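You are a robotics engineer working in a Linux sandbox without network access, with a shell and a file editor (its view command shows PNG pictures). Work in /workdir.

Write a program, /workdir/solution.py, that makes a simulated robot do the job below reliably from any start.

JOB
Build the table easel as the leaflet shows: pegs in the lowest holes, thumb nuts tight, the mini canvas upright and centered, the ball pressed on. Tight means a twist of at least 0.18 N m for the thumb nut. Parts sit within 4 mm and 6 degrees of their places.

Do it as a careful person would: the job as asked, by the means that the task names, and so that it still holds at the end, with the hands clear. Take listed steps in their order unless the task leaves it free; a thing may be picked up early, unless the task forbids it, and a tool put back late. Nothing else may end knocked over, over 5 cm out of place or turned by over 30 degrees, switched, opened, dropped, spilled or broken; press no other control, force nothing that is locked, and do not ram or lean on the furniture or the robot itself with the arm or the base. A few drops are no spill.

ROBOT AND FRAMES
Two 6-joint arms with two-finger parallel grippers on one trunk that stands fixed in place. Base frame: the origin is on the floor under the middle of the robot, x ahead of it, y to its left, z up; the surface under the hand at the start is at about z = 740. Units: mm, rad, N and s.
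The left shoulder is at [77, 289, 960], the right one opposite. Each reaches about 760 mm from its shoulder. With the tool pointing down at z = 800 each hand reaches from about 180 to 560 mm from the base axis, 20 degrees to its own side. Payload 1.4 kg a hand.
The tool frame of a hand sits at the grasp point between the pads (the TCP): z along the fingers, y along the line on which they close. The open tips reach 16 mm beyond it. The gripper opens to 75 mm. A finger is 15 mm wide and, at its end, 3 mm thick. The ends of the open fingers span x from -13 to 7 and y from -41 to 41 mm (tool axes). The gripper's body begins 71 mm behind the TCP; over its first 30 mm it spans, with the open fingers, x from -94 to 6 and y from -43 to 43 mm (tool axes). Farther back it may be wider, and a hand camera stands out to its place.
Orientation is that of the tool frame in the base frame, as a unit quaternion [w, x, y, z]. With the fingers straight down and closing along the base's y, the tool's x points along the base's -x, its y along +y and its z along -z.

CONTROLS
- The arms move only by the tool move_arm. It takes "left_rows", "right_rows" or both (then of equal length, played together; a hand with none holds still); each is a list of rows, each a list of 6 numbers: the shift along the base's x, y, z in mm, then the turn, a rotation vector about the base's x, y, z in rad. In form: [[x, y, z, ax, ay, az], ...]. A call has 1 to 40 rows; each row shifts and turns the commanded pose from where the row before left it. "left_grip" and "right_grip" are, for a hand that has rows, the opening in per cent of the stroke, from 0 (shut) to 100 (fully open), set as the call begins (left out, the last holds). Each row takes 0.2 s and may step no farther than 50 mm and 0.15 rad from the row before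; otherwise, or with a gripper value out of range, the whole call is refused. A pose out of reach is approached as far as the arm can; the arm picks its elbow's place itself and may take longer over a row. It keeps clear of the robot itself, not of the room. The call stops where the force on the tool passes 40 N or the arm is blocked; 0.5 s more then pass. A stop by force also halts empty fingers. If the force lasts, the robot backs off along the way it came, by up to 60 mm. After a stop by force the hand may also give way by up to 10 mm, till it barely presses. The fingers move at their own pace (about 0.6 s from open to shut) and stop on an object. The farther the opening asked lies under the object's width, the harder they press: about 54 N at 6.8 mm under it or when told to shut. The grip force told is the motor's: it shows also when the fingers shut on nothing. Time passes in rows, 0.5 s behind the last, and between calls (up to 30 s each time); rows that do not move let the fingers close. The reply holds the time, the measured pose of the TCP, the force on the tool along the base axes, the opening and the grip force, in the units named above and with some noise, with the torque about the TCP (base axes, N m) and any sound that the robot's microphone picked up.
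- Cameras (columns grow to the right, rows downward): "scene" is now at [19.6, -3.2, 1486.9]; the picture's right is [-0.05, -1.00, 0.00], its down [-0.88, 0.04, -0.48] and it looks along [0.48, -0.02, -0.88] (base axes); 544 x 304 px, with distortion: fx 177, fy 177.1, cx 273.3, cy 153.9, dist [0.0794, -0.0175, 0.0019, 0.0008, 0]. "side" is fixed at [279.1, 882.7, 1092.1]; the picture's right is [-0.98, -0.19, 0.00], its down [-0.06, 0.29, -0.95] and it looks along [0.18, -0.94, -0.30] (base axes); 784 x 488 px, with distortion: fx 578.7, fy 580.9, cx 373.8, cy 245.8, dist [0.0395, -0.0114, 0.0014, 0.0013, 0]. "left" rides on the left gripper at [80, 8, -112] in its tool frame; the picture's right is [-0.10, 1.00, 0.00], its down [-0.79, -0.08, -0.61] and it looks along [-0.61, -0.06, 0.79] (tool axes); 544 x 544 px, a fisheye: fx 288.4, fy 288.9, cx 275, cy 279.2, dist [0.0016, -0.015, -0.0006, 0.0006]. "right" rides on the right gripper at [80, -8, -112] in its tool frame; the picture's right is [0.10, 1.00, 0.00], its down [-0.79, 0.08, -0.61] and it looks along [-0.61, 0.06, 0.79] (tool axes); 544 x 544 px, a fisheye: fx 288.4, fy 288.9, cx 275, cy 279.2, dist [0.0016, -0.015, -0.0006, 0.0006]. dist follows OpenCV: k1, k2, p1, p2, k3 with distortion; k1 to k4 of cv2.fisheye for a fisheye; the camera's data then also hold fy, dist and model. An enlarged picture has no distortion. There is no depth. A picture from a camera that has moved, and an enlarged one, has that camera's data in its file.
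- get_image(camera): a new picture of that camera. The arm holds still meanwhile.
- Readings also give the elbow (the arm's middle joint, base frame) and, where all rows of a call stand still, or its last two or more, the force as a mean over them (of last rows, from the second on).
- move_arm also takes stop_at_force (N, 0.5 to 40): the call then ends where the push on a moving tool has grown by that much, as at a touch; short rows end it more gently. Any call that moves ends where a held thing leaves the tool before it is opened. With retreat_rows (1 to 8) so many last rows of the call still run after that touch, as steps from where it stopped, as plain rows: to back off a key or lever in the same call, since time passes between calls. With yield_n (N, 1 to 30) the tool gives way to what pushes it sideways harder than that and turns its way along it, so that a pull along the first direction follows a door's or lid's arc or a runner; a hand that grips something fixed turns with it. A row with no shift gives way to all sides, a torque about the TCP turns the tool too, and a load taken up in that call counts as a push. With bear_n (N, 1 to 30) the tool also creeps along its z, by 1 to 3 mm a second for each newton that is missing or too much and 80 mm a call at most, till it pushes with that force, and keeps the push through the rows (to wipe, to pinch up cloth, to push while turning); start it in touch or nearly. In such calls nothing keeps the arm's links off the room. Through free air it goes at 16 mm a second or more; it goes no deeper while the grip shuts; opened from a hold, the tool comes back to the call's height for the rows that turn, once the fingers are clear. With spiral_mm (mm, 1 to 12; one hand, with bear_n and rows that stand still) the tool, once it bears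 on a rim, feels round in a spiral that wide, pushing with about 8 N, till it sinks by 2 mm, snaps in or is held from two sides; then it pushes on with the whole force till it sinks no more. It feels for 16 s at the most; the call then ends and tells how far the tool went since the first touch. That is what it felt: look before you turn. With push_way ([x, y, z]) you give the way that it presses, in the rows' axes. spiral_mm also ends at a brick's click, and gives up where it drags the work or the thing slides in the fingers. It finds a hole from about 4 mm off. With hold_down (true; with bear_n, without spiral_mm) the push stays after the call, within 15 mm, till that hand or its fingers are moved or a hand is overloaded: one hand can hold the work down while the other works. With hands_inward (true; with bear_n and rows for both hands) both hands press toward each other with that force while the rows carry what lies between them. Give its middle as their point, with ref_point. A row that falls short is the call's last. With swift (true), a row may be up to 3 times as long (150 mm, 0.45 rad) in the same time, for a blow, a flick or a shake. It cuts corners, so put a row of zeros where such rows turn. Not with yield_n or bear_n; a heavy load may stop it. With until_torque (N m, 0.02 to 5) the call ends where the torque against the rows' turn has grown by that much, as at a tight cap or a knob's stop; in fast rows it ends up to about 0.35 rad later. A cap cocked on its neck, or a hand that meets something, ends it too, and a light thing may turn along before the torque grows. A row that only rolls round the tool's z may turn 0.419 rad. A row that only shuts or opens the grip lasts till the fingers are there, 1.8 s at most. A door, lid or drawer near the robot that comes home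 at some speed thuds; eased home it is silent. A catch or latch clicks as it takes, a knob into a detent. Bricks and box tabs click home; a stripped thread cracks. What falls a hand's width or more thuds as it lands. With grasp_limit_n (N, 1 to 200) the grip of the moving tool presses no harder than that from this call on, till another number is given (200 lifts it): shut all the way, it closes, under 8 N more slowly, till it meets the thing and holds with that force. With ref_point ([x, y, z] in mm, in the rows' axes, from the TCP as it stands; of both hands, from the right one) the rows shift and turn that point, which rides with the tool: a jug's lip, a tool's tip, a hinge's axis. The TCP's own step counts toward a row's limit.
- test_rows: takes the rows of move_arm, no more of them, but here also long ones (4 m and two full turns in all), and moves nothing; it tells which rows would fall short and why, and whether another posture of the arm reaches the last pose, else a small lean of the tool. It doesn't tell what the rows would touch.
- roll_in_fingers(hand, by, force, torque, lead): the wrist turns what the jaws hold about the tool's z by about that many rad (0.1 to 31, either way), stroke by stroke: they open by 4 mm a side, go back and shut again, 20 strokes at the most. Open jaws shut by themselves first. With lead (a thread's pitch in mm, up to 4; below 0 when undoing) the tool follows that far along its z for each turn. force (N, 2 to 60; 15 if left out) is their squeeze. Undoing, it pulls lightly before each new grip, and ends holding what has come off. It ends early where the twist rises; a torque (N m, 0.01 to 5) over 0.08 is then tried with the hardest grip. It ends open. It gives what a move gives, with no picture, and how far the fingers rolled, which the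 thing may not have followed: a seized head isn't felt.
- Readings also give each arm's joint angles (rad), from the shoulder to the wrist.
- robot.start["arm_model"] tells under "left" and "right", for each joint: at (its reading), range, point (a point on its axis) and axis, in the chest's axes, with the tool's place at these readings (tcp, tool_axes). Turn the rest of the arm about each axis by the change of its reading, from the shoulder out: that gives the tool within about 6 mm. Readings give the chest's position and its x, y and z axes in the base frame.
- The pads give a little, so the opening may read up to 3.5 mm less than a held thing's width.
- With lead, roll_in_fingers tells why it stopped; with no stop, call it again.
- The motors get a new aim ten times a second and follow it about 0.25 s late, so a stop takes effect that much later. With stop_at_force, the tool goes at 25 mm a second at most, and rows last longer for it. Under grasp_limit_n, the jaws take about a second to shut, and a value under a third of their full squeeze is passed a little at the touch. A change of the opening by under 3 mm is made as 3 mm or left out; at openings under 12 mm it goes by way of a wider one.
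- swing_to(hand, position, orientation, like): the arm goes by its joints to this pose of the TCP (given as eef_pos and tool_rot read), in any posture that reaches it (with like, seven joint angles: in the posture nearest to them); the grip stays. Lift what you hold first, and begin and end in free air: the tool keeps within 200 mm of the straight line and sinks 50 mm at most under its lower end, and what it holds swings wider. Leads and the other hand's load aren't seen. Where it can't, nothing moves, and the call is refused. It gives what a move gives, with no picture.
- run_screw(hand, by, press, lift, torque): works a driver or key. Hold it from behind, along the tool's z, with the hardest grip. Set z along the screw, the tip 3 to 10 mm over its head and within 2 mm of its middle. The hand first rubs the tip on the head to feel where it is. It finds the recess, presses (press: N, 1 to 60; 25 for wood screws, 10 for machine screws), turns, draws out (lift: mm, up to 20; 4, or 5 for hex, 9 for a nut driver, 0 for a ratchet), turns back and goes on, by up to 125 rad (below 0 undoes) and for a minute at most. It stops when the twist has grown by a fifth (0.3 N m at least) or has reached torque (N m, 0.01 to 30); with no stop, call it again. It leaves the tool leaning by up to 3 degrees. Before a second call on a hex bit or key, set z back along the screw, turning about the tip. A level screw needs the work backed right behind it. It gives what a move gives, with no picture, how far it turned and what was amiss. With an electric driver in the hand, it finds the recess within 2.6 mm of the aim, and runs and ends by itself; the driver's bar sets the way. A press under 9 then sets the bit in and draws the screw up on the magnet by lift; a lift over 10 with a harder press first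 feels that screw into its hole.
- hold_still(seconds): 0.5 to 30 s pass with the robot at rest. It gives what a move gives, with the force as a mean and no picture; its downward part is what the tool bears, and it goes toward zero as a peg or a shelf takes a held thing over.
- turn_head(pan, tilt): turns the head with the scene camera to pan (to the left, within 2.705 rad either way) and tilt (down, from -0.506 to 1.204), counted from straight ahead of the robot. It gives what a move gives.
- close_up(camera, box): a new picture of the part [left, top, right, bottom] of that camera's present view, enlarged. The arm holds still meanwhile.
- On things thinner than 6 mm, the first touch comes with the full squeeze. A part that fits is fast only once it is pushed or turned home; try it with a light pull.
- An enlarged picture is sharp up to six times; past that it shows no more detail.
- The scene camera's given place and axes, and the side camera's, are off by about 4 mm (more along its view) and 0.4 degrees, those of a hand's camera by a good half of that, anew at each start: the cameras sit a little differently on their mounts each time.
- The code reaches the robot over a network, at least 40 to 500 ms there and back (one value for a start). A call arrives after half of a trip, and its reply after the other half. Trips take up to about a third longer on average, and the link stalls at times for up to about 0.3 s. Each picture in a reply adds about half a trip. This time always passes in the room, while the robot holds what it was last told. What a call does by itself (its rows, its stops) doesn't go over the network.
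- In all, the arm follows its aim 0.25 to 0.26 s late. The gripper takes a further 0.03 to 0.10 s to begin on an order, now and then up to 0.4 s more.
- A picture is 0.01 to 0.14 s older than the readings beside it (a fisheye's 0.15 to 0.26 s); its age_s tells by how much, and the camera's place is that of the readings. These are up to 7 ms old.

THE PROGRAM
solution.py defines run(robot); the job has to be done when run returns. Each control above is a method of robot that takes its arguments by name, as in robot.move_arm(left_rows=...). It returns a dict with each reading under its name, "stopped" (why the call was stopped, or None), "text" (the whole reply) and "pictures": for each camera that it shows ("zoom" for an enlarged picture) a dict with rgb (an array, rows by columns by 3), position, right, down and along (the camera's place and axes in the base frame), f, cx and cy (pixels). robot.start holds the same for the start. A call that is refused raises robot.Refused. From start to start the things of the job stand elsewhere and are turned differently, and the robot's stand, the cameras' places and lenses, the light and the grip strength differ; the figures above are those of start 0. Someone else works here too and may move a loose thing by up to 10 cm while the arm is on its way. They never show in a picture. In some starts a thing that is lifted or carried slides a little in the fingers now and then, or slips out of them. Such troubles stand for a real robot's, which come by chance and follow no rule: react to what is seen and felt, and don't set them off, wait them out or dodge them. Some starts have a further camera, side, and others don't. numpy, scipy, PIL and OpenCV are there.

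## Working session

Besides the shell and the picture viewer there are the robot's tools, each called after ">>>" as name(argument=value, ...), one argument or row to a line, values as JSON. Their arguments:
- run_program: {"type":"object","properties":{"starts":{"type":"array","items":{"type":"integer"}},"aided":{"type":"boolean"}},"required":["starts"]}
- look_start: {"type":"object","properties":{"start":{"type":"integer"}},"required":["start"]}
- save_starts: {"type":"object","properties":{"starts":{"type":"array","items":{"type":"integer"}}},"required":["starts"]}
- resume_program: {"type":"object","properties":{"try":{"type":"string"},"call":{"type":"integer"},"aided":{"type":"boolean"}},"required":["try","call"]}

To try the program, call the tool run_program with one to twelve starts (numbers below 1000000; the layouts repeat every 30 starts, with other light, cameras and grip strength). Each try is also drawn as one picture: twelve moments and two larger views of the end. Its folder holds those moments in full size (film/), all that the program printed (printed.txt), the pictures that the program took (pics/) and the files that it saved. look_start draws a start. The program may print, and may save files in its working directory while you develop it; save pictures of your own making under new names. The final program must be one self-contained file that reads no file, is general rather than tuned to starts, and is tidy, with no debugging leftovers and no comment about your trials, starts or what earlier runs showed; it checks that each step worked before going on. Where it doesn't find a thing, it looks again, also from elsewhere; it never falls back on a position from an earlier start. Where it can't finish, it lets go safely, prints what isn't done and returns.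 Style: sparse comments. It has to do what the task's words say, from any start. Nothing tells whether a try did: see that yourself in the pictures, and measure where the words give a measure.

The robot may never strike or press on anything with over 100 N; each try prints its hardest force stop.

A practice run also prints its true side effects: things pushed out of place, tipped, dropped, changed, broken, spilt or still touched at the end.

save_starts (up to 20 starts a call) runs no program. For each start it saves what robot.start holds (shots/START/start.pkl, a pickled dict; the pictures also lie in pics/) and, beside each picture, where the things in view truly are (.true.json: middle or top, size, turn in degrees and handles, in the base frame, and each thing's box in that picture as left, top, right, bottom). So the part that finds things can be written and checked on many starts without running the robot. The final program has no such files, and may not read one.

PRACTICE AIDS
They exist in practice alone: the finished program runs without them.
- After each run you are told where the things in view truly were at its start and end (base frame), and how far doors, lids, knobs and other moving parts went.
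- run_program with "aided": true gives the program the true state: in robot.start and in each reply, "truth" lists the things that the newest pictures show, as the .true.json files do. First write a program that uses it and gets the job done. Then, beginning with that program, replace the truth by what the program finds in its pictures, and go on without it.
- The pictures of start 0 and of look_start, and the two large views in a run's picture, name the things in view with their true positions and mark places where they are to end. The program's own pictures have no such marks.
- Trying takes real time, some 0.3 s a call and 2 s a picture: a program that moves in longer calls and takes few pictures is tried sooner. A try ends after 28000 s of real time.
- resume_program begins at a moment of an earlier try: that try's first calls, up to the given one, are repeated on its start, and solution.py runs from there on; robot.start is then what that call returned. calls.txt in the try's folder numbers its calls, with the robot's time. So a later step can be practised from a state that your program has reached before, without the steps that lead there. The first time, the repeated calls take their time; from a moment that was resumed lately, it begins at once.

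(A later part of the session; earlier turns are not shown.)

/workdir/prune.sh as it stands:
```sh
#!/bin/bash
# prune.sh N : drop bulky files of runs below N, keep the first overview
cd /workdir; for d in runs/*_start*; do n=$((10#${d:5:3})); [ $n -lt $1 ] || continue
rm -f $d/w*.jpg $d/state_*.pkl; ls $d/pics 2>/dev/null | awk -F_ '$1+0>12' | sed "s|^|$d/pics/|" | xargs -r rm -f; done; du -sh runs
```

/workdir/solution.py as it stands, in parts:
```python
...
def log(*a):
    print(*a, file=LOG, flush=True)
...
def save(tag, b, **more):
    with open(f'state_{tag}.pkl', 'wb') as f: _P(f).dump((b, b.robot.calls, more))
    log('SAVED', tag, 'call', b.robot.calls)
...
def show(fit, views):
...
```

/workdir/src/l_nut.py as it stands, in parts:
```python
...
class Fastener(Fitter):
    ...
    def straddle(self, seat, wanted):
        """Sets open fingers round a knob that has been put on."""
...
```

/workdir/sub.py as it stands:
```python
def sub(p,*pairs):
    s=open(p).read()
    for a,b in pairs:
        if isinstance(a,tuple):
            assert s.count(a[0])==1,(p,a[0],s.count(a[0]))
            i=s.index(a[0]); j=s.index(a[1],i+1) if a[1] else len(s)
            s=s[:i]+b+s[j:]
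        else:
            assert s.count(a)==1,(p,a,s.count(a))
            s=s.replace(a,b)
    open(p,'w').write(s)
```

```bash
cd /workdir; cat final.py; cat src/[a-y]_*.py > lib.py; python final.py solution.py; python - <<'E'
import re
s=open('/workdir/solution.py').read()
print(len(s.split('\n')), max(map(len,s.split('\n'))))
for w in ('log(','show(','save(','truth','pickle','open(','traceback','start '): print(w, s.count(w))
E
grep -n '#' solution.py | grep -v -e '# ------' | cut -c1-150
```

```text
"""final.py [out] : builds the tidy program from src and lints it."""
import ast, glob, re, sys, collections, py_compile
out = sys.argv[1] if len(sys.argv) > 1 else 'tmp/final.py'
s = open('head.txt').read() + ''.join(open(f).read() for f in sorted(glob.glob('src/[a-y]_*.py')))
def dev(n): return isinstance(n, ast.Expr) and isinstance(n.value, ast.Call) and getattr(n.value.func, 'id', '') in ('log', 'show', 'save')
lines, drop = s.split('\n'), set()
for n in ast.walk(ast.parse(s)):
    for field in ('body', 'orelse', 'finalbody'):
        b = getattr(n, field, None)
        if isinstance(b, list) and b:
            assert not all(map(dev, b)), ('empty block', b[0].lineno, lines[b[0].lineno - 1])
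            for x in filter(dev, b): drop |= set(range(x.lineno - 1, x.end_lineno))
s = '\n'.join(l for i, l in enumerate(lines) if i not in drop).replace('self.robot.Refused) as trouble:\n                if attempt ==', 'self.robot.Refused):\n                if attempt ==')
open(out, 'w').write(s); py_compile.compile(out, doraise=True)
tree = ast.parse(s)
for i, l in enumerate(s.split('\n'), 1):
    if len(l) > 120: print('long', i, len(l), l.strip()[:70])
words = collections.Counter(re.findall(r'\w+', s))
for n in ast.walk(tree):
    if isinstance(n, (ast.FunctionDef, ast.ClassDef)) and words[n.name] < 2 and n.name != 'run': print('unused def', n.name)
    if isinstance(n, ast.FunctionDef):
        names = [x for x in ast.walk(n) if isinstance(x, ast.Name)]
        for v in ({x.id for x in names if isinstance(x.ctx, ast.Store)} | {a.arg for a in n.args.args}) - {x.id for x in names if isinstance(x.ctx, ast.Load)} - {'_', 'self'}: print('unused var', n.name, v)
    if isinstance(n, ast.ExceptHandler) and n.name and not any(isinstance(x, ast.Name) and x.id == n.name for x in ast.walk(n)): print('unused exc', n.lineno)
loaded = {x.id for x in ast.walk(tree) if isinstance(x, ast.Name) and isinstance(x.ctx, ast.Load)}
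stored = {x.id for x in ast.walk(tree) if isinstance(x, ast.Name) and isinstance(x.ctx, ast.Store)} | {x.name for x in ast.walk(tree) if isinstance(x, (ast.FunctionDef, ast.ClassDef, ast.ExceptHandler))} | {x.arg for x in ast.walk(tree) if isinstance(x, ast.arg)} | {(x.asname or x.name) for x in ast.walk(tree) if isinstance(x, ast.alias)}
import builtins
print('undefined', loaded - stored - set(dir(builtins)))
print('unused globals', [t.id for n in tree.body if isinstance(n, ast.Assign) for t in ast.walk(n) if isinstance(t, ast.Name) and isinstance(t.ctx, ast.Store) and t.id not in loaded], [a.name for a in ast.walk(tree) if isinstance(a, ast.alias) and a.name not in loaded])
attrs = [x for x in ast.walk(tree) if isinstance(x, ast.Attribute)]
print('unused attrs', {x.attr for x in attrs if isinstance(x.ctx, ast.Store)} - {x.attr for x in attrs if isinstance(x.ctx, ast.Load)})
print(len(s.split('\n')), 'lines')
unused var press grip
undefined set()
unused globals [] ['numpy']
unused attrs set()
3065 lines
3065 120
log( 3
show( 0
save( 0
truth 0
pickle 0
open( 0
traceback 0
start  3
117:# An elbow that is straighter than this may snap through, which throws the hand down.
689:# Shift and turn of the arm's foot and of its tool, joint offsets, and joint sag per N m.
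868:            # The straighter the elbow, the larger the force that the joints' friction passes for.
953:        # Close to the arm's first axis, the wrist can't be steered by poses.
1025:# Pad point, closing direction, width and dislike, all in the part's own axes.
1042:# A canvas that lies on its face is taken by a bar of its frame.
1088:# How far beside its mouth a part still goes in, and how far it may stand out once it is home.
1149:# The turns in which each part can rest on the table, the usual one first.
1209:        # Bright wood burns out in red.
1961:            # Leaning fingers come in narrow, or the lower one meets the table before the upper one is round the peg.
2829:# How far a nut or the ball may stand out before it is made fast.
2831:# How far any part may stand out in the end.
2982:            # Level first: a part that is cocked on its guides would take the easel along.
```

```bash
cd /workdir; cat src/k_handle.py
```

```text
# ---------------------------------------------------------------- taking and putting down

NEVER = 1e3
HOVER = 50.0
SMALL = ("peg", "nut", "clamp", "ball")


def strain(value, ample, least):
    """A cost that grows as a margin shrinks from ample to least."""
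    return np.where(value < least, NEVER, 4 * (np.maximum(0, ample - value) / (ample - least)) ** 2)


def skew_of(coming, shut):
    return np.arccos(np.clip((coming[..., :3, 1] * shut[..., :3, 1]).sum(-1), -1, 1))


def opening(coming, shut, width):
    return np.minimum(75.0, width + 15 + 8 * np.round(5 * skew_of(coming, shut)))


def holds(arm):
    return abs(arm.gap + 1 - arm.held.width) < 3.5


class Plan:
    def __init__(self, cost, arm, coming, shut, width, goal):
        self.cost, self.arm, self.coming, self.shut, self.width, self.goal = cost, arm, coming, shut, width, goal
        self.gap = float(opening(coming, shut, width))


class Handler(Surveyor):
    def reach_cost(self, arm, T):
        """The cost of runs of tool poses (last axis but two) for the arm's joints."""
        q, room = arm.joints(T)
        jump = np.abs(np.diff(q, axis=-2)).max((-1, -2)) > 0.9
        return strain(room.min(-1), 0.25, 0.03) + NEVER * jump

    def room_cost(self, arm, T, gaps, bodies, least=1):
        """The cost of runs of tool poses for what they pass close to."""
        cost = np.zeros(len(T))
        for gap in np.unique(gaps):
            runs = T[gaps == gap]
            flat = runs.reshape(-1, 4, 4)
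            clear = np.minimum(hand_gaps(flat, gap, bodies + [PLATFORM], 5),
                               Space(arm, None, bodies, gap).limbs(arm.joints(flat)[0]) + 4)
            cost[gaps == gap] = strain(clear.reshape(len(runs), -1).min(1), 7, least)
        return cost

    def approach(self, T, heights=(0, 20, HOVER)):
        """Tool poses on the way down to grips T."""
        away = -0.6 * T[..., :3, 2] + 0.4 * EZ
        return np.stack([moved(T, away * s) for s in heights], -3)

    def pick_costs(self, arm, thing, coming, gaps, cost, bodies=None):
        """What grips cost for taking a part; those that can't beat the best found count as impossible."""
        T, found = thing.world(), np.full(len(cost), NEVER)
        runs = self.approach(T @ coming)
        cost = cost + self.reach_cost(arm, runs)
        for failed in self.failed_grips:
            d = gap_between(failed, runs[:, 0])
            cost += 5 * ((norm(d[:, :3], axis=1) < 25) & (norm(d[:, 3:], axis=1) < 0.4))
        bodies = [t for t in bodies or self.things if t is not thing] + self.fixtures
        itself = Node(T, shape=SHAPES["stretcher" if thing.kind == "canvas" else thing.kind])
        order = np.argsort(cost)[:(cost < NEVER).sum()]
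        for k in np.split(order, range(120, len(order), 120)):
            if not k.size or found.min() < cost[k[0]] + 1:
                break
            found[k] = cost[k] + self.room_cost(arm, runs[k], gaps[k], bodies)
            wide = gaps[k].min() if thing.kind == "base" else 75
            found[k] += strain(hand_gaps(runs[k, 0], wide, [itself], NEVER), 4, 0)
            for step, beyond in ((1, 20), (2, HOVER)):
                sight_line = np.linspace(arm.lens.T[:3, 3], beyond * EZ, 16)
                found[k] += 7 * (cloud_gaps(sight_line, np.zeros(16), runs[k, step], bodies + [PLATFORM]) < 2)
        return found

    def taking_cost(self, thing, bodies=None):
        coming, shut, width, dislike = grips_for(thing, True)
        return min(self.pick_costs(arm, thing, coming, opening(coming, shut, width), dislike, bodies).min()
                   for arm in self.arms)

    def spots(self, thing, T=None):
        """Free places on the table and how cramped they are, with the part lying as it does now or as at T."""
        T = laid_flat(thing.kind, thing.world() if T is None else T)
        T = moved(T, -apply(T, thing.shape.centre) * (1, 1, 0))
        bodies = [t for t in self.things if t is not thing] + self.fixtures + self.reserved
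        spots, clear = np.zeros((0, 4, 4)), np.zeros(0)
        for _ in range(12):
            places = self.rng.uniform((self.edge + 30, -450, 0), (600, 560, 2 * math.pi), (600, 3))
            more = np.array([shift(x, y) @ turn(EZ, a) @ T for x, y, a in places])
            covered = apply(more, CLOUDS[thing.kind][::4])
            border = np.c_[covered[..., :2].min(1) - (self.edge, self.ends[0]), self.ends[1] - covered[..., 1].max(1)]
            more = more[border.min(1) > (70 if thing.kind in ("peg", "ball") else 10)]
            gaps = part_gaps(thing.kind, more, bodies, table=False)
            spots, clear = np.concatenate([spots, more[gaps > 10]]), np.r_[clear, gaps[gaps > 10]]
            if len(spots) > 200:
                break
        if not len(spots):
            raise Trouble(f"there is no room to put the {thing.kind} down")
        return spots, strain(clear, FAR, 10) / 2

    def look_at(self, arm, thing, reach, either_way=False):
        """Finds a lying part exactly; with either_way it may also lie end for end."""
        T, centre = thing.world(), middle(thing)
        view = arm.snap(centre + (thing.shape.radius + reach + 8) * OCTAHEDRON)
        rivals = [T, shift(*centre) @ turn(EZ, math.pi) @ shift(*-centre) @ T][:1 + either_way]
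        likeness = []
        for rival in rivals + [None]:
            if rival is None:
                best = int(np.argmax(likeness))
                if best == len(rivals) - 1:
                    break
            arm.loosen()
            start = rivals[best] if rival is None else rival
            thing.put(start, play=lying_play(start, reach / 3, reach * 15 / thing.shape.radius + 1))
            self.fit([view], [thing], reach, 2)
            fit = self.fit([view], [thing], 4, 2)
            likeness.append(fit.likeness(thing) + 0.04 * (rival is T))
        log("look", thing.kind, round(fit.quality(thing), 2), np.round(likeness, 2), thing.play @ thing.x / MM_DEG, arm.tool.play @ arm.tool.x / MM_DEG)
        if fit.quality(thing) < 0.55:
            show(fit, [view])
            thing.put(T).doubted, thing.fallen = True, thing.kind in self.dropped
            raise Trouble(f"the {thing.kind} isn't where it was")
        fit.keep(thing)
        arm.learn(fit)
        if best:
            raise Trouble(f"the {thing.kind} lies the other way round")

    def find_hold(self, arm):
        """Finds how the part sits in the fingers, and tells whether it could be made out."""
        thing, before, found = arm.held, arm.held.local(), []
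        if arm.gap < 2:
            raise Trouble(f"the {thing.kind} has slipped from the fingers")
        if not holds(arm):
            return False
        view = arm.snap(apply(arm.T, (10, 0, 10) + min(thing.shape.radius + 25, 110) * OCTAHEDRON))
        arm.tool.loosen()
        for slip in (2, 7, 16):
            self.hold(arm, before, slip)
            self.fit([view], [thing], 3 * slip, 2)
            quality = self.fit([view], [thing], 3, 2).quality(thing)
            log("hold", thing.kind, round(quality, 2), thing.play @ thing.x / MM_DEG, arm.gap)
            if quality > 0.53:
                found.append((quality - 0.005 * slip, thing.local()))
            if quality > 0.7:
                break
        thing.put(max(found, key=lambda f: f[0], default=(0, before))[1], arm.tool)
        return bool(found)

    def check_hold(self, arm):
        if not self.find_hold(arm):
            raise Trouble(f"the {arm.held.kind} isn't in the fingers as it should be")

    def hold(self, arm, seen, slip=2.0, lengthwise=0.0):
        """Hangs the held part on the tool near where it was seen: it may slide between the pads but hardly tip."""
        thing, pad = arm.held, shift(z=PAD)
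        slid = gap_between(pad, seen @ thing.grip @ pad) * (1, 0, 1, 0, 1, 0)
        shut = thing.grip @ pad @ inv(stepped(pad, slid))
        play = np.kron(np.eye(2), shut[:3, :3]) * (slip, 0.4, slip, 1.2, 1.5 * slip, 1.2) * MM_DEG
        play = np.c_[play, lengthwise * np.eye(6)[0]]
        thing.put(inv(shut), arm.tool).loosen(play, apply(shut, (0, 0, PAD))).start_at(seen)

    def pick(self, thing, plan):
        def in_sight(T):
            return in_view(T @ arm.lens.T, middle(thing) + 10 * OCTAHEDRON, [PLATFORM], 0).all()

        arm = plan.arm
        if thing.kind == "peg" and abs((thing.world() @ plan.coming)[2, 1]) > 0.15:
            # Leaning fingers come in narrow, or the lower one meets the table before the upper one is round the peg.
            plan.gap = plan.width + 10
        self.park(self.other(arm))
        self.failed_grips.append(thing.world() @ plan.coming)
        hovers = self.approach(thing.world() @ plan.coming, np.arange(HOVER, 180, 20))
        self.go(arm, arm.joints(next(filter(in_sight, hovers), hovers[0]))[0], plan.gap)
        self.look_at(arm, thing, 14, thing.kind in ("mast", "upright", "ledge", "clamp", "peg"))
        arm.slide(self.approach(thing.world() @ plan.coming)[1], trust=0.4)
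        if in_sight(arm.T):
            self.look_at(arm, thing, 5)
        arm.slide(thing.world() @ plan.coming, 6, stop_at_force=14)
        log("at grip", gap_between(thing.world() @ plan.coming, arm.T) / MM_DEG, arm.stopped, arm.force)
        if norm(gap_between(thing.world() @ plan.coming, arm.T)[:3]) > 7:
            raise Trouble(f"the fingers don't get down to the {thing.kind}")
        thing.taken_from = thing.world()
        if self.racked(thing):
            self.unrack(thing, plan)
        else:
            self.close_on(thing, plan)
            arm.slide(moved(arm.T, (42 if thing.kind == "canvas" else 22) * EZ), 8)
        if self.find_hold(arm):
            self.failed_grips.pop()

    def close_on(self, thing, plan):
        arm = plan.arm
        arm.set_gap(0)
        log("shut", arm.gap, plan.width, arm.force)
        if abs(arm.gap + 1 - plan.width) > 3.5:
            arm.set_gap(plan.gap)
            raise Trouble(f"the fingers missed the {thing.kind}")
        arm.held, thing.grip, thing.width = thing.put(inv(plan.shut), arm.tool), plan.shut, plan.width

    def racked(self, thing):
        return thing.kind == "canvas" and norm(thing.world()[:3, 3] - self.of_kind("holder")[0].world()[:3, 3]) < 20

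    def unrack(self, thing, plan):
        """Tips the canvas flat between the pads, and draws it near enough to lift it straight out of its holder."""
        def first_in_reach(poses, rise):
            runs = np.array([[P @ shift(z=z) @ plan.shut for z in (0, rise)] for P in poses])
            return poses[np.minimum(arm.joints(runs)[1].min(1), 0.1).argmax()]

        arm, T, far = plan.arm, thing.world(), np.sign(plan.coming[1, 2].round(2))
        holder, edge = self.of_kind("holder")[0], shift(0, -35 * far, -6)
        tipped = first_in_reach([T @ edge @ turn(EX, far * a * DEG) @ inv(edge) for a in range(30)], 0)
        drawn = first_in_reach([T @ shift(y=-far * s) for s in range(0, 160, 4)], 42)
        log("UNRACK", far, gap_between(T, tipped) / MM_DEG, gap_between(T, drawn)[:3])
        arm.slide(tipped @ plan.shut, 6)
        self.close_on(thing, plan)
        if self.holder_home is None:
            self.holder_home = holder.world()
        holder.put(drawn @ inv(T) @ holder.world())
        for step in (shift(0, -6 * far, 2), shift(z=2), shift(z=42)):
            arm.slide(drawn @ step @ plan.shut, 6, trust=0)

    def lane(self):
        """The strip of table over which the canvas may have to be drawn."""
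        T = self.of_kind("holder")[0].world()
        y = min(apply(inv(T), self.shoulders()), key=norm)[1]
        return Node(T, shape=Shape(GREY).box((-118, 118), (0, np.sign(y) * max(45, abs(y) - 475)), (0, 60)).done())

    def restore_holder(self):
        """Pushes the canvas holder back to where it stood, with the tips of the open fingers."""
        if self.holder_home is None:
            return
        holder, home = self.of_kind("holder")[0], self.holder_home
        for _ in range(3):
            if holder.world()[:3, 0] @ home[:3, 0] < 0:
                holder.put(holder.world() @ turn(EZ, math.pi))
            d = gap_between(holder.world(), home)
            log("HOLDER", d / MM_DEG)
            if norm(d[:2]) < 22 and abs(d[5]) < 15 * DEG:
                return
            way = np.sign(d[:3] @ home[:3, 1]) * EY
            tips = np.array([frame(-41 * way + 14 * EZ, rot(np.cross(way, EZ) * a * DEG) @ -EZ, k * EX) @ shift(z=-16)
                             for a in (20, 30, 40, 48) for k in (-1, 1)])
            above = shift(*(40 * EZ - 15 * way))
            stops = (holder.world() @ above, *line(holder.world() @ shift(*-12 * way), home, 3))
            runs = np.stack([T @ tips for T in stops], 1)
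            bodies = [t for t in self.things if t is not holder] + self.fixtures
            costs = [self.reach_cost(arm, runs) + self.room_cost(arm, runs, np.full(len(runs), 70), bodies)
                     + strain(hand_gaps(runs[:, 1], 70, [holder]), 14, 3) for arm in self.arms]
            a, g = np.unravel_index(np.argmin(costs), np.shape(costs))
            arm = self.arms[a]
            if costs[a][g] >= NEVER:
                break
            self.park(self.other(arm))
            self.go(arm, arm.joints(runs[g, 0])[0], 70)
            self.look_at(arm, holder, 25)
            arm.slide(holder.world() @ shift(*-12 * way) @ tips[g], 8)
            arm.slide(home @ tips[g], 6, stop_at_force=18)
            holder.put(arm.T @ inv(tips[g]) @ shift(*-way * 2))
            holder.put(shift(*holder.T[:2, 3], TABLE) @ turn(EZ, yaw_of(holder.T)))
            arm.slide(holder.world() @ above @ tips[g], 8)
            self.look_at(arm, holder, 15)
        raise Trouble("the canvas holder isn't back in its place")

    def shoulders(self):
        return np.array([arm.links(arm.q)[0][0] for arm in self.arms])

    def distance(self, points):
        """How far points on the table are from the nearer arm."""
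        return norm((points[..., None, :] - self.shoulders())[..., :2], axis=-1).min(-1)

    def drag_plan(self, thing):
        """Hooks shut fingertips over a part's far edge; the plan's goal is a free shift that brings the part near."""
        T, cloud = thing.world(), apply(thing.world(), CLOUDS[thing.kind])
        top = cloud[cloud[:, 2] > cloud[:, 2].max() - 1].mean(0)
        rolls = thing.kind == "peg" and abs(T[2, 2]) < 0.5
        ways = [k * T[:3, 2] for k in (-1, 1)] if rolls else [rot(EZ * a * 15 * DEG) @ EX for a in range(24)]
        shifts = np.array([unit(way * (1, 1, 0)) * length for way in ways for length in (30, 50, 75)])
        bodies = [t for t in self.things if t is not thing] + self.fixtures
        clear = np.array([part_gaps(thing.kind, line(T, moved(T, d), 5), bodies, False) for d in shifts])
        clear = np.minimum(clear[:, -1], clear.min(1) + np.maximum(0, 8 - clear[:, 0]))
        cost, plans = self.distance(top + shifts) / 10 + strain(clear, 25, 5), []
        for arm, shoulder in zip(self.arms, self.shoulders()):
            for out in (rot(EZ * a * DEG) @ unit((top - shoulder) * (1, 1, 0)) for a in (-25, -12, 0, 12, 25)):
                probes = top - 2.5 * EZ + np.outer(np.arange(130), out)
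                edge = np.flatnonzero(thing.shape.distance(apply(inv(T), probes)) < 0).max(initial=0)
                hooks = np.array([frame(top + (edge + 8) * out, math.tan(p * DEG) * out - EZ, k * EZ) @ shift(z=-16)
                                  for p in (35, 43, 50, 55) for k in (-1, 1)])
                aligned = cost + 6 * shifts @ out / norm(shifts, axis=1)
                for d, c in sorted(zip(shifts, aligned), key=lambda s: s[1])[:4]:
                    runs = np.stack([moved(hooks, s) for s in (40 * EZ, -7 * EZ, d / 2 - 7 * EZ, d - 7 * EZ)], 1)
                    total = (c + self.reach_cost(arm, runs) + self.room_cost(arm, runs, np.zeros(len(runs)), bodies)
                             + 4 * hooks[:, 2, 2] + self.rng.uniform(0, 0.5, len(runs)))
                    hook = inv(T) @ hooks[total.argmin()]
                    plans.append(Plan(total.min(), arm, hook, hook, 0, d))
        return min(plans, key=lambda p: p.cost)

    def drag(self, thing, plan):
        arm, hook = plan.arm, moved(thing.world() @ plan.shut, -middle(thing))
        log("DRAG", thing.kind, arm.hand, middle(thing), hook[:3, 3], hook[:3, 2], plan.goal, plan.cost)
        self.park(self.other(arm))
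        self.go(arm, arm.joints(moved(hook, middle(thing) + 40 * EZ))[0], 0)
        self.look_at(arm, thing, 14)
        arm.slide(moved(hook, middle(thing) + 15 * EZ), trust=0.4)
        self.look_at(arm, thing, 5)
        low = moved(hook, middle(thing) - 12 * EZ)
        corners = (arm.T, low, moved(low, plan.goal), moved(low, plan.goal + 50 * EZ))
        arm.trace(np.concatenate([line(a, b, 12)[1:] for a, b in zip(corners, corners[1:])]), trust=0, stop_at_force=25)
        log("dragged", arm.stopped, arm.force)
        thing.put(moved(thing.world(), plan.goal)).doubted = True
        if thing.kind in SMALL:
            self.mistrust(thing)
        if arm.stopped:
            raise Trouble(f"the {thing.kind} can't be dragged")

    def withdraw(self, arm):
        """Backs the hand out in a straight line, as far as it takes to have room."""
        space, steps, best = self.space(arm), np.arange(0, 161, 8.0), (-NEVER, None)
        ways = [-arm.T[:3, 2], EZ, EZ - arm.T[:3, 2], *(self.rng.normal(size=(24, 3)) - arm.T[:3, 2])]
        for i, way in enumerate(map(unit, ways)):
            if i > 2 and best[0] > 12:
                break
            run = np.array([moved(arm.T, way * s) for s in steps])
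            q, room = arm.joints(run)
            clear = space.gaps(q)
            fine = np.cumprod((room > 0.02) & (clear > min(2, clear[0] - 1))).astype(bool)
            merit = np.where(fine, np.minimum(clear, 22) - steps / 40 + np.minimum(steps, 32) / 8, -NEVER)
            best = max(best, (merit.max(), run[merit.argmax()]), key=lambda b: b[0])
        if best[1] is not None:
            arm.slide(best[1], 8)

    def let_go(self, arm, parent=None, push=np.zeros(3)):
        """Takes the strain off the arm, but for a push, and opens in two steps so that nothing is sent rolling."""
        thing, T, width = arm.held, arm.held.world(), arm.gap
        arm.slide(moved(arm.T, push), rest=0, trust=0)
        for more in (5, 13):
            arm.set_gap(min(75, width + more))
        arm.held = None
        return thing.put(T if parent is None else inv(parent.world()) @ T, parent)

    def mistrust(self, thing):
        thing.fallen = True
        self.dropped.add(thing.kind)

    def lose(self, thing):
        """Gives up a part that has fallen; the canvas may well be standing there, so the arms go on avoiding it."""
        self.mistrust(thing.put(thing.world()))
        if thing.kind != "canvas":
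            self.things.remove(thing)

    def put_down(self, arm, T):
        thing = arm.held
        self.go(arm, arm.joints(moved(T, 25 * EZ) @ inv(thing.local()))[0])
        if self.find_hold(arm):
            arm.slide(moved(T, 6 * EZ) @ inv(thing.local()), rest=0, trust=0.4)
        else:
            self.mistrust(thing)
        arm.slide(moved(T, -1 * EZ) @ inv(thing.local()), 3, stop_at_force=12, trust=0)
        log("put", arm.stopped, arm.force, gap_between(T, thing.world()) / MM_DEG)
        self.let_go(arm).put(T, play=lying_play(T, 3, 3))
        self.withdraw(arm)

    def transfer_plan(self, thing, spots, spot_costs):
        """The best grip that takes a part from where it lies to one of the spots."""
        grips = grips_for(thing, True)
        usable = clears_table(spots[0] @ grips[1]) & (np.abs((spots[0] @ grips[1])[:, 2, 1]) < 0.31)
        if not usable.any():
            return None
        coming, shut, width, dislike = (values[usable] for values in grips)
        bodies, plans = [t for t in self.things if t is not thing] + self.fixtures, []
        for arm in self.arms:
            runs = self.approach(spots[:, None] @ shut)
            there = self.reach_cost(arm, runs) + spot_costs[:, None]
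            at_best = self.pick_costs(arm, thing, coming, opening(coming, shut, width), dislike + there.min(0))
            total = at_best - there.min(0) + there
            s, g = np.unravel_index(np.argsort(total, axis=None)[:150], total.shape)
            s, g = s[total[s, g] < NEVER / 2], g[total[s, g] < NEVER / 2]
            cost = total[s, g] + self.room_cost(arm, runs[s, g], np.minimum(75, width[g] + 13), bodies)
            plans += [Plan(c, arm, coming[j], shut[j], width[j], spots[i]) for c, i, j in zip(cost, s, g) if c < NEVER]
        return min(plans, key=lambda p: p.cost, default=None)

    def seat_costs(self, arm, seat, thing, shut, width, beam, least=1):
        """For each grip, the cost of the best of the seat's poses, and that pose."""
        runs, grip, which = seat.runs(shut, width)
        cost = self.reach_cost(arm, beam @ runs)
        k = cost < NEVER
        bodies = [t for t in self.things if t is not thing] + self.fixtures
        cost[k] += self.room_cost(arm, beam @ runs[k], np.minimum(75, width[grip[k]] + 10), bodies, least)
        return cost[which].min(1), seat.poses[cost[which].argmin(1)]
```

```bash
cd /workdir && grep -n "arm, grip, _ = self.straddle(seat, 1)" src/l_nut.py && sed -n '/def press(/,/^    def /p' src/l_nut.py | head -60
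```

```text
98:        arm, grip, _ = self.straddle(seat, 1)
    def press(self, seat):
        """Pushes the ball till it snaps on, keeping the hand on the mast's line as the arm bends."""
        arm, grip, _ = self.straddle(seat, 1)
        for most in (18, 26, 33):
            arm.set_gap(0)
            T, way, depth, snapped = arm.T, self.way_out(seat), 0, False
            while 21 < arm.gap < 28 and depth < 50 and not (snapped or arm.stopped or arm.force @ way > most):
                depth += 2
                snapped = "snap" in arm.trace([moved(T, -way * depth)], trust=0.8, pushing=way)["text"]
                log("  press", depth, arm.force, snapped)
            if not arm.stopped:
                arm.trace(line(moved(T, -way * depth), moved(T, -way), 5), trust=0)
            arm.set_gap(KNOB_GAP)
            if snapped:
                self.fastened.add(seat)
                return self.withdraw(arm)
            self.find_seated(arm, seat)
            arm.slide(T, 3, trust=1)
        self.seated[seat].doubted = True
        raise Trouble("the ball doesn't snap on")

    def straighten(self, seat):
```

```bash
cd /workdir && cat final.py && ls old && ls runs | tail -12 && df -h . | tail -1
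```

```text
"""final.py [out] : builds the tidy program from src and lints it."""
import ast, glob, re, sys, collections, py_compile
out = sys.argv[1] if len(sys.argv) > 1 else 'tmp/final.py'
s = open('head.txt').read() + ''.join(open(f).read() for f in sorted(glob.glob('src/[a-y]_*.py')))
def dev(n): return isinstance(n, ast.Expr) and isinstance(n.value, ast.Call) and getattr(n.value.func, 'id', '') in ('log', 'show', 'save')
lines, drop = s.split('\n'), set()
for n in ast.walk(ast.parse(s)):
    for field in ('body', 'orelse', 'finalbody'):
        b = getattr(n, field, None)
        if isinstance(b, list) and b:
            assert not all(map(dev, b)), ('empty block', b[0].lineno, lines[b[0].lineno - 1])
            for x in filter(dev, b): drop |= set(range(x.lineno - 1, x.end_lineno))
s = '\n'.join(l for i, l in enumerate(lines) if i not in drop).replace('self.robot.Refused) as trouble:\n                if attempt ==', 'self.robot.Refused):\n                if attempt ==')
open(out, 'w').write(s); py_compile.compile(out, doraise=True)
tree = ast.parse(s)
for i, l in enumerate(s.split('\n'), 1):
    if len(l) > 120: print('long', i, len(l), l.strip()[:70])
words = collections.Counter(re.findall(r'\w+', s))
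for n in ast.walk(tree):
    if isinstance(n, (ast.FunctionDef, ast.ClassDef)) and words[n.name] < 2 and n.name != 'run': print('unused def', n.name)
    if isinstance(n, ast.FunctionDef):
        names = [x for x in ast.walk(n) if isinstance(x, ast.Name)]
        for v in ({x.id for x in names if isinstance(x.ctx, ast.Store)} | {a.arg for a in n.args.args}) - {x.id for x in names if isinstance(x.ctx, ast.Load)} - {'_', 'self'}: print('unused var', n.name, v)
    if isinstance(n, ast.ExceptHandler) and n.name and not any(isinstance(x, ast.Name) and x.id == n.name for x in ast.walk(n)): print('unused exc', n.lineno)
loaded = {x.id for x in ast.walk(tree) if isinstance(x, ast.Name) and isinstance(x.ctx, ast.Load)}
stored = {x.id for x in ast.walk(tree) if isinstance(x, ast.Name) and isinstance(x.ctx, ast.Store)} | {x.name for x in ast.walk(tree) if isinstance(x, (ast.FunctionDef, ast.ClassDef, ast.ExceptHandler))} | {x.arg for x in ast.walk(tree) if isinstance(x, ast.arg)} | {(x.asname or x.name) for x in ast.walk(tree) if isinstance(x, ast.alias)}
import builtins
print('undefined', loaded - stored - set(dir(builtins)))
print('unused globals', [t.id for n in tree.body if isinstance(n, ast.Assign) for t in ast.walk(n) if isinstance(t, ast.Name) and isinstance(t.ctx, ast.Store) and t.id not in loaded], [a.name for a in ast.walk(tree) if isinstance(a, ast.alias) and a.name not in loaded])
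attrs = [x for x in ast.walk(tree) if isinstance(x, ast.Attribute)]
print('unused attrs', {x.attr for x in attrs if isinstance(x.ctx, ast.Store)} - {x.attr for x in attrs if isinstance(x.ctx, ast.Load)})
print(len(s.split('\n')), 'lines')
a_geom.py
b_kin.py
c_cam.py
d_shape.py
f_fit.py
final_1.py
src_0527
src_061
src_062
src_063
src_066
src_067
src_069
src_0730
src_077
src_079
src_080
src_088
src_0900
src_1000
086_start334
087_start334
088_start336
088_start337
088_start338
088_start339
088_start340
088_start341
088_start342
088_start343
088_start344
088_start345
/dev/vda        252G   42G   40G  52% /
```

```bash
cd /workdir && python - <<'E'
from sub import sub
sub('src/l_nut.py', ("arm, grip, _ = self.straddle(seat, 1)", "arm = self.straddle(seat, 1)[0]"))
E
python final.py solution.py && cp solution.py old/final_2.py && grep -n "#" solution.py | head -80 && grep -n -i "truth\|open(\|start [0-9]\|trial" solution.py | head; ./prune.sh 80 2>/dev/null; df -h . | tail -1
```

```text
undefined set()
unused globals [] ['numpy']
unused attrs set()
3065 lines
22:# ---------------------------------------------------------------- poses
111:# ---------------------------------------------------------------- arm kinematics
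117:# An elbow that is straighter than this may snap through, which throws the hand down.
172:# ---------------------------------------------------------------- cameras
242:# ---------------------------------------------------------------- shapes
358:# ---------------------------------------------------------------- the kit and the gripper
444:# ---------------------------------------------------------------- fitting shapes to pictures
687:# ---------------------------------------------------------------- an arm and the errors of its readings
689:# Shift and turn of the arm's foot and of its tool, joint offsets, and joint sag per N m.
868:            # The straighter the elbow, the larger the force that the joints' friction passes for.
881:# ---------------------------------------------------------------- room to move
953:        # Close to the arm's first axis, the wrist can't be steered by poses.
1020:# ---------------------------------------------------------------- where parts are held and where they go
1025:# Pad point, closing direction, width and dislike, all in the part's own axes.
1042:# A canvas that lies on its face is taken by a bar of its frame.
1088:# How far beside its mouth a part still goes in, and how far it may stand out once it is home.
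1141:# ---------------------------------------------------------------- finding things on the table
1149:# The turns in which each part can rest on the table, the usual one first.
1209:        # Bright wood burns out in red.
1363:# ---------------------------------------------------------------- the workbench as the robot knows it
1492:# ---------------------------------------------------------------- keeping track of where things are
1797:# ---------------------------------------------------------------- taking and putting down
1961:            # Leaning fingers come in narrow, or the lower one meets the table before the upper one is round the peg.
2177:# ---------------------------------------------------------------- putting parts together
2551:# ---------------------------------------------------------------- the thumb nuts and the ball
2675:# ---------------------------------------------------------------- choosing where the easel is built
2827:# ---------------------------------------------------------------- the job
2829:# How far a nut or the ball may stand out before it is made fast.
2831:# How far any part may stand out in the end.
2982:            # Level first: a part that is cocked on its guides would take the easel along.
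17G	runs
/dev/vda        252G   19G   63G  24% /
```

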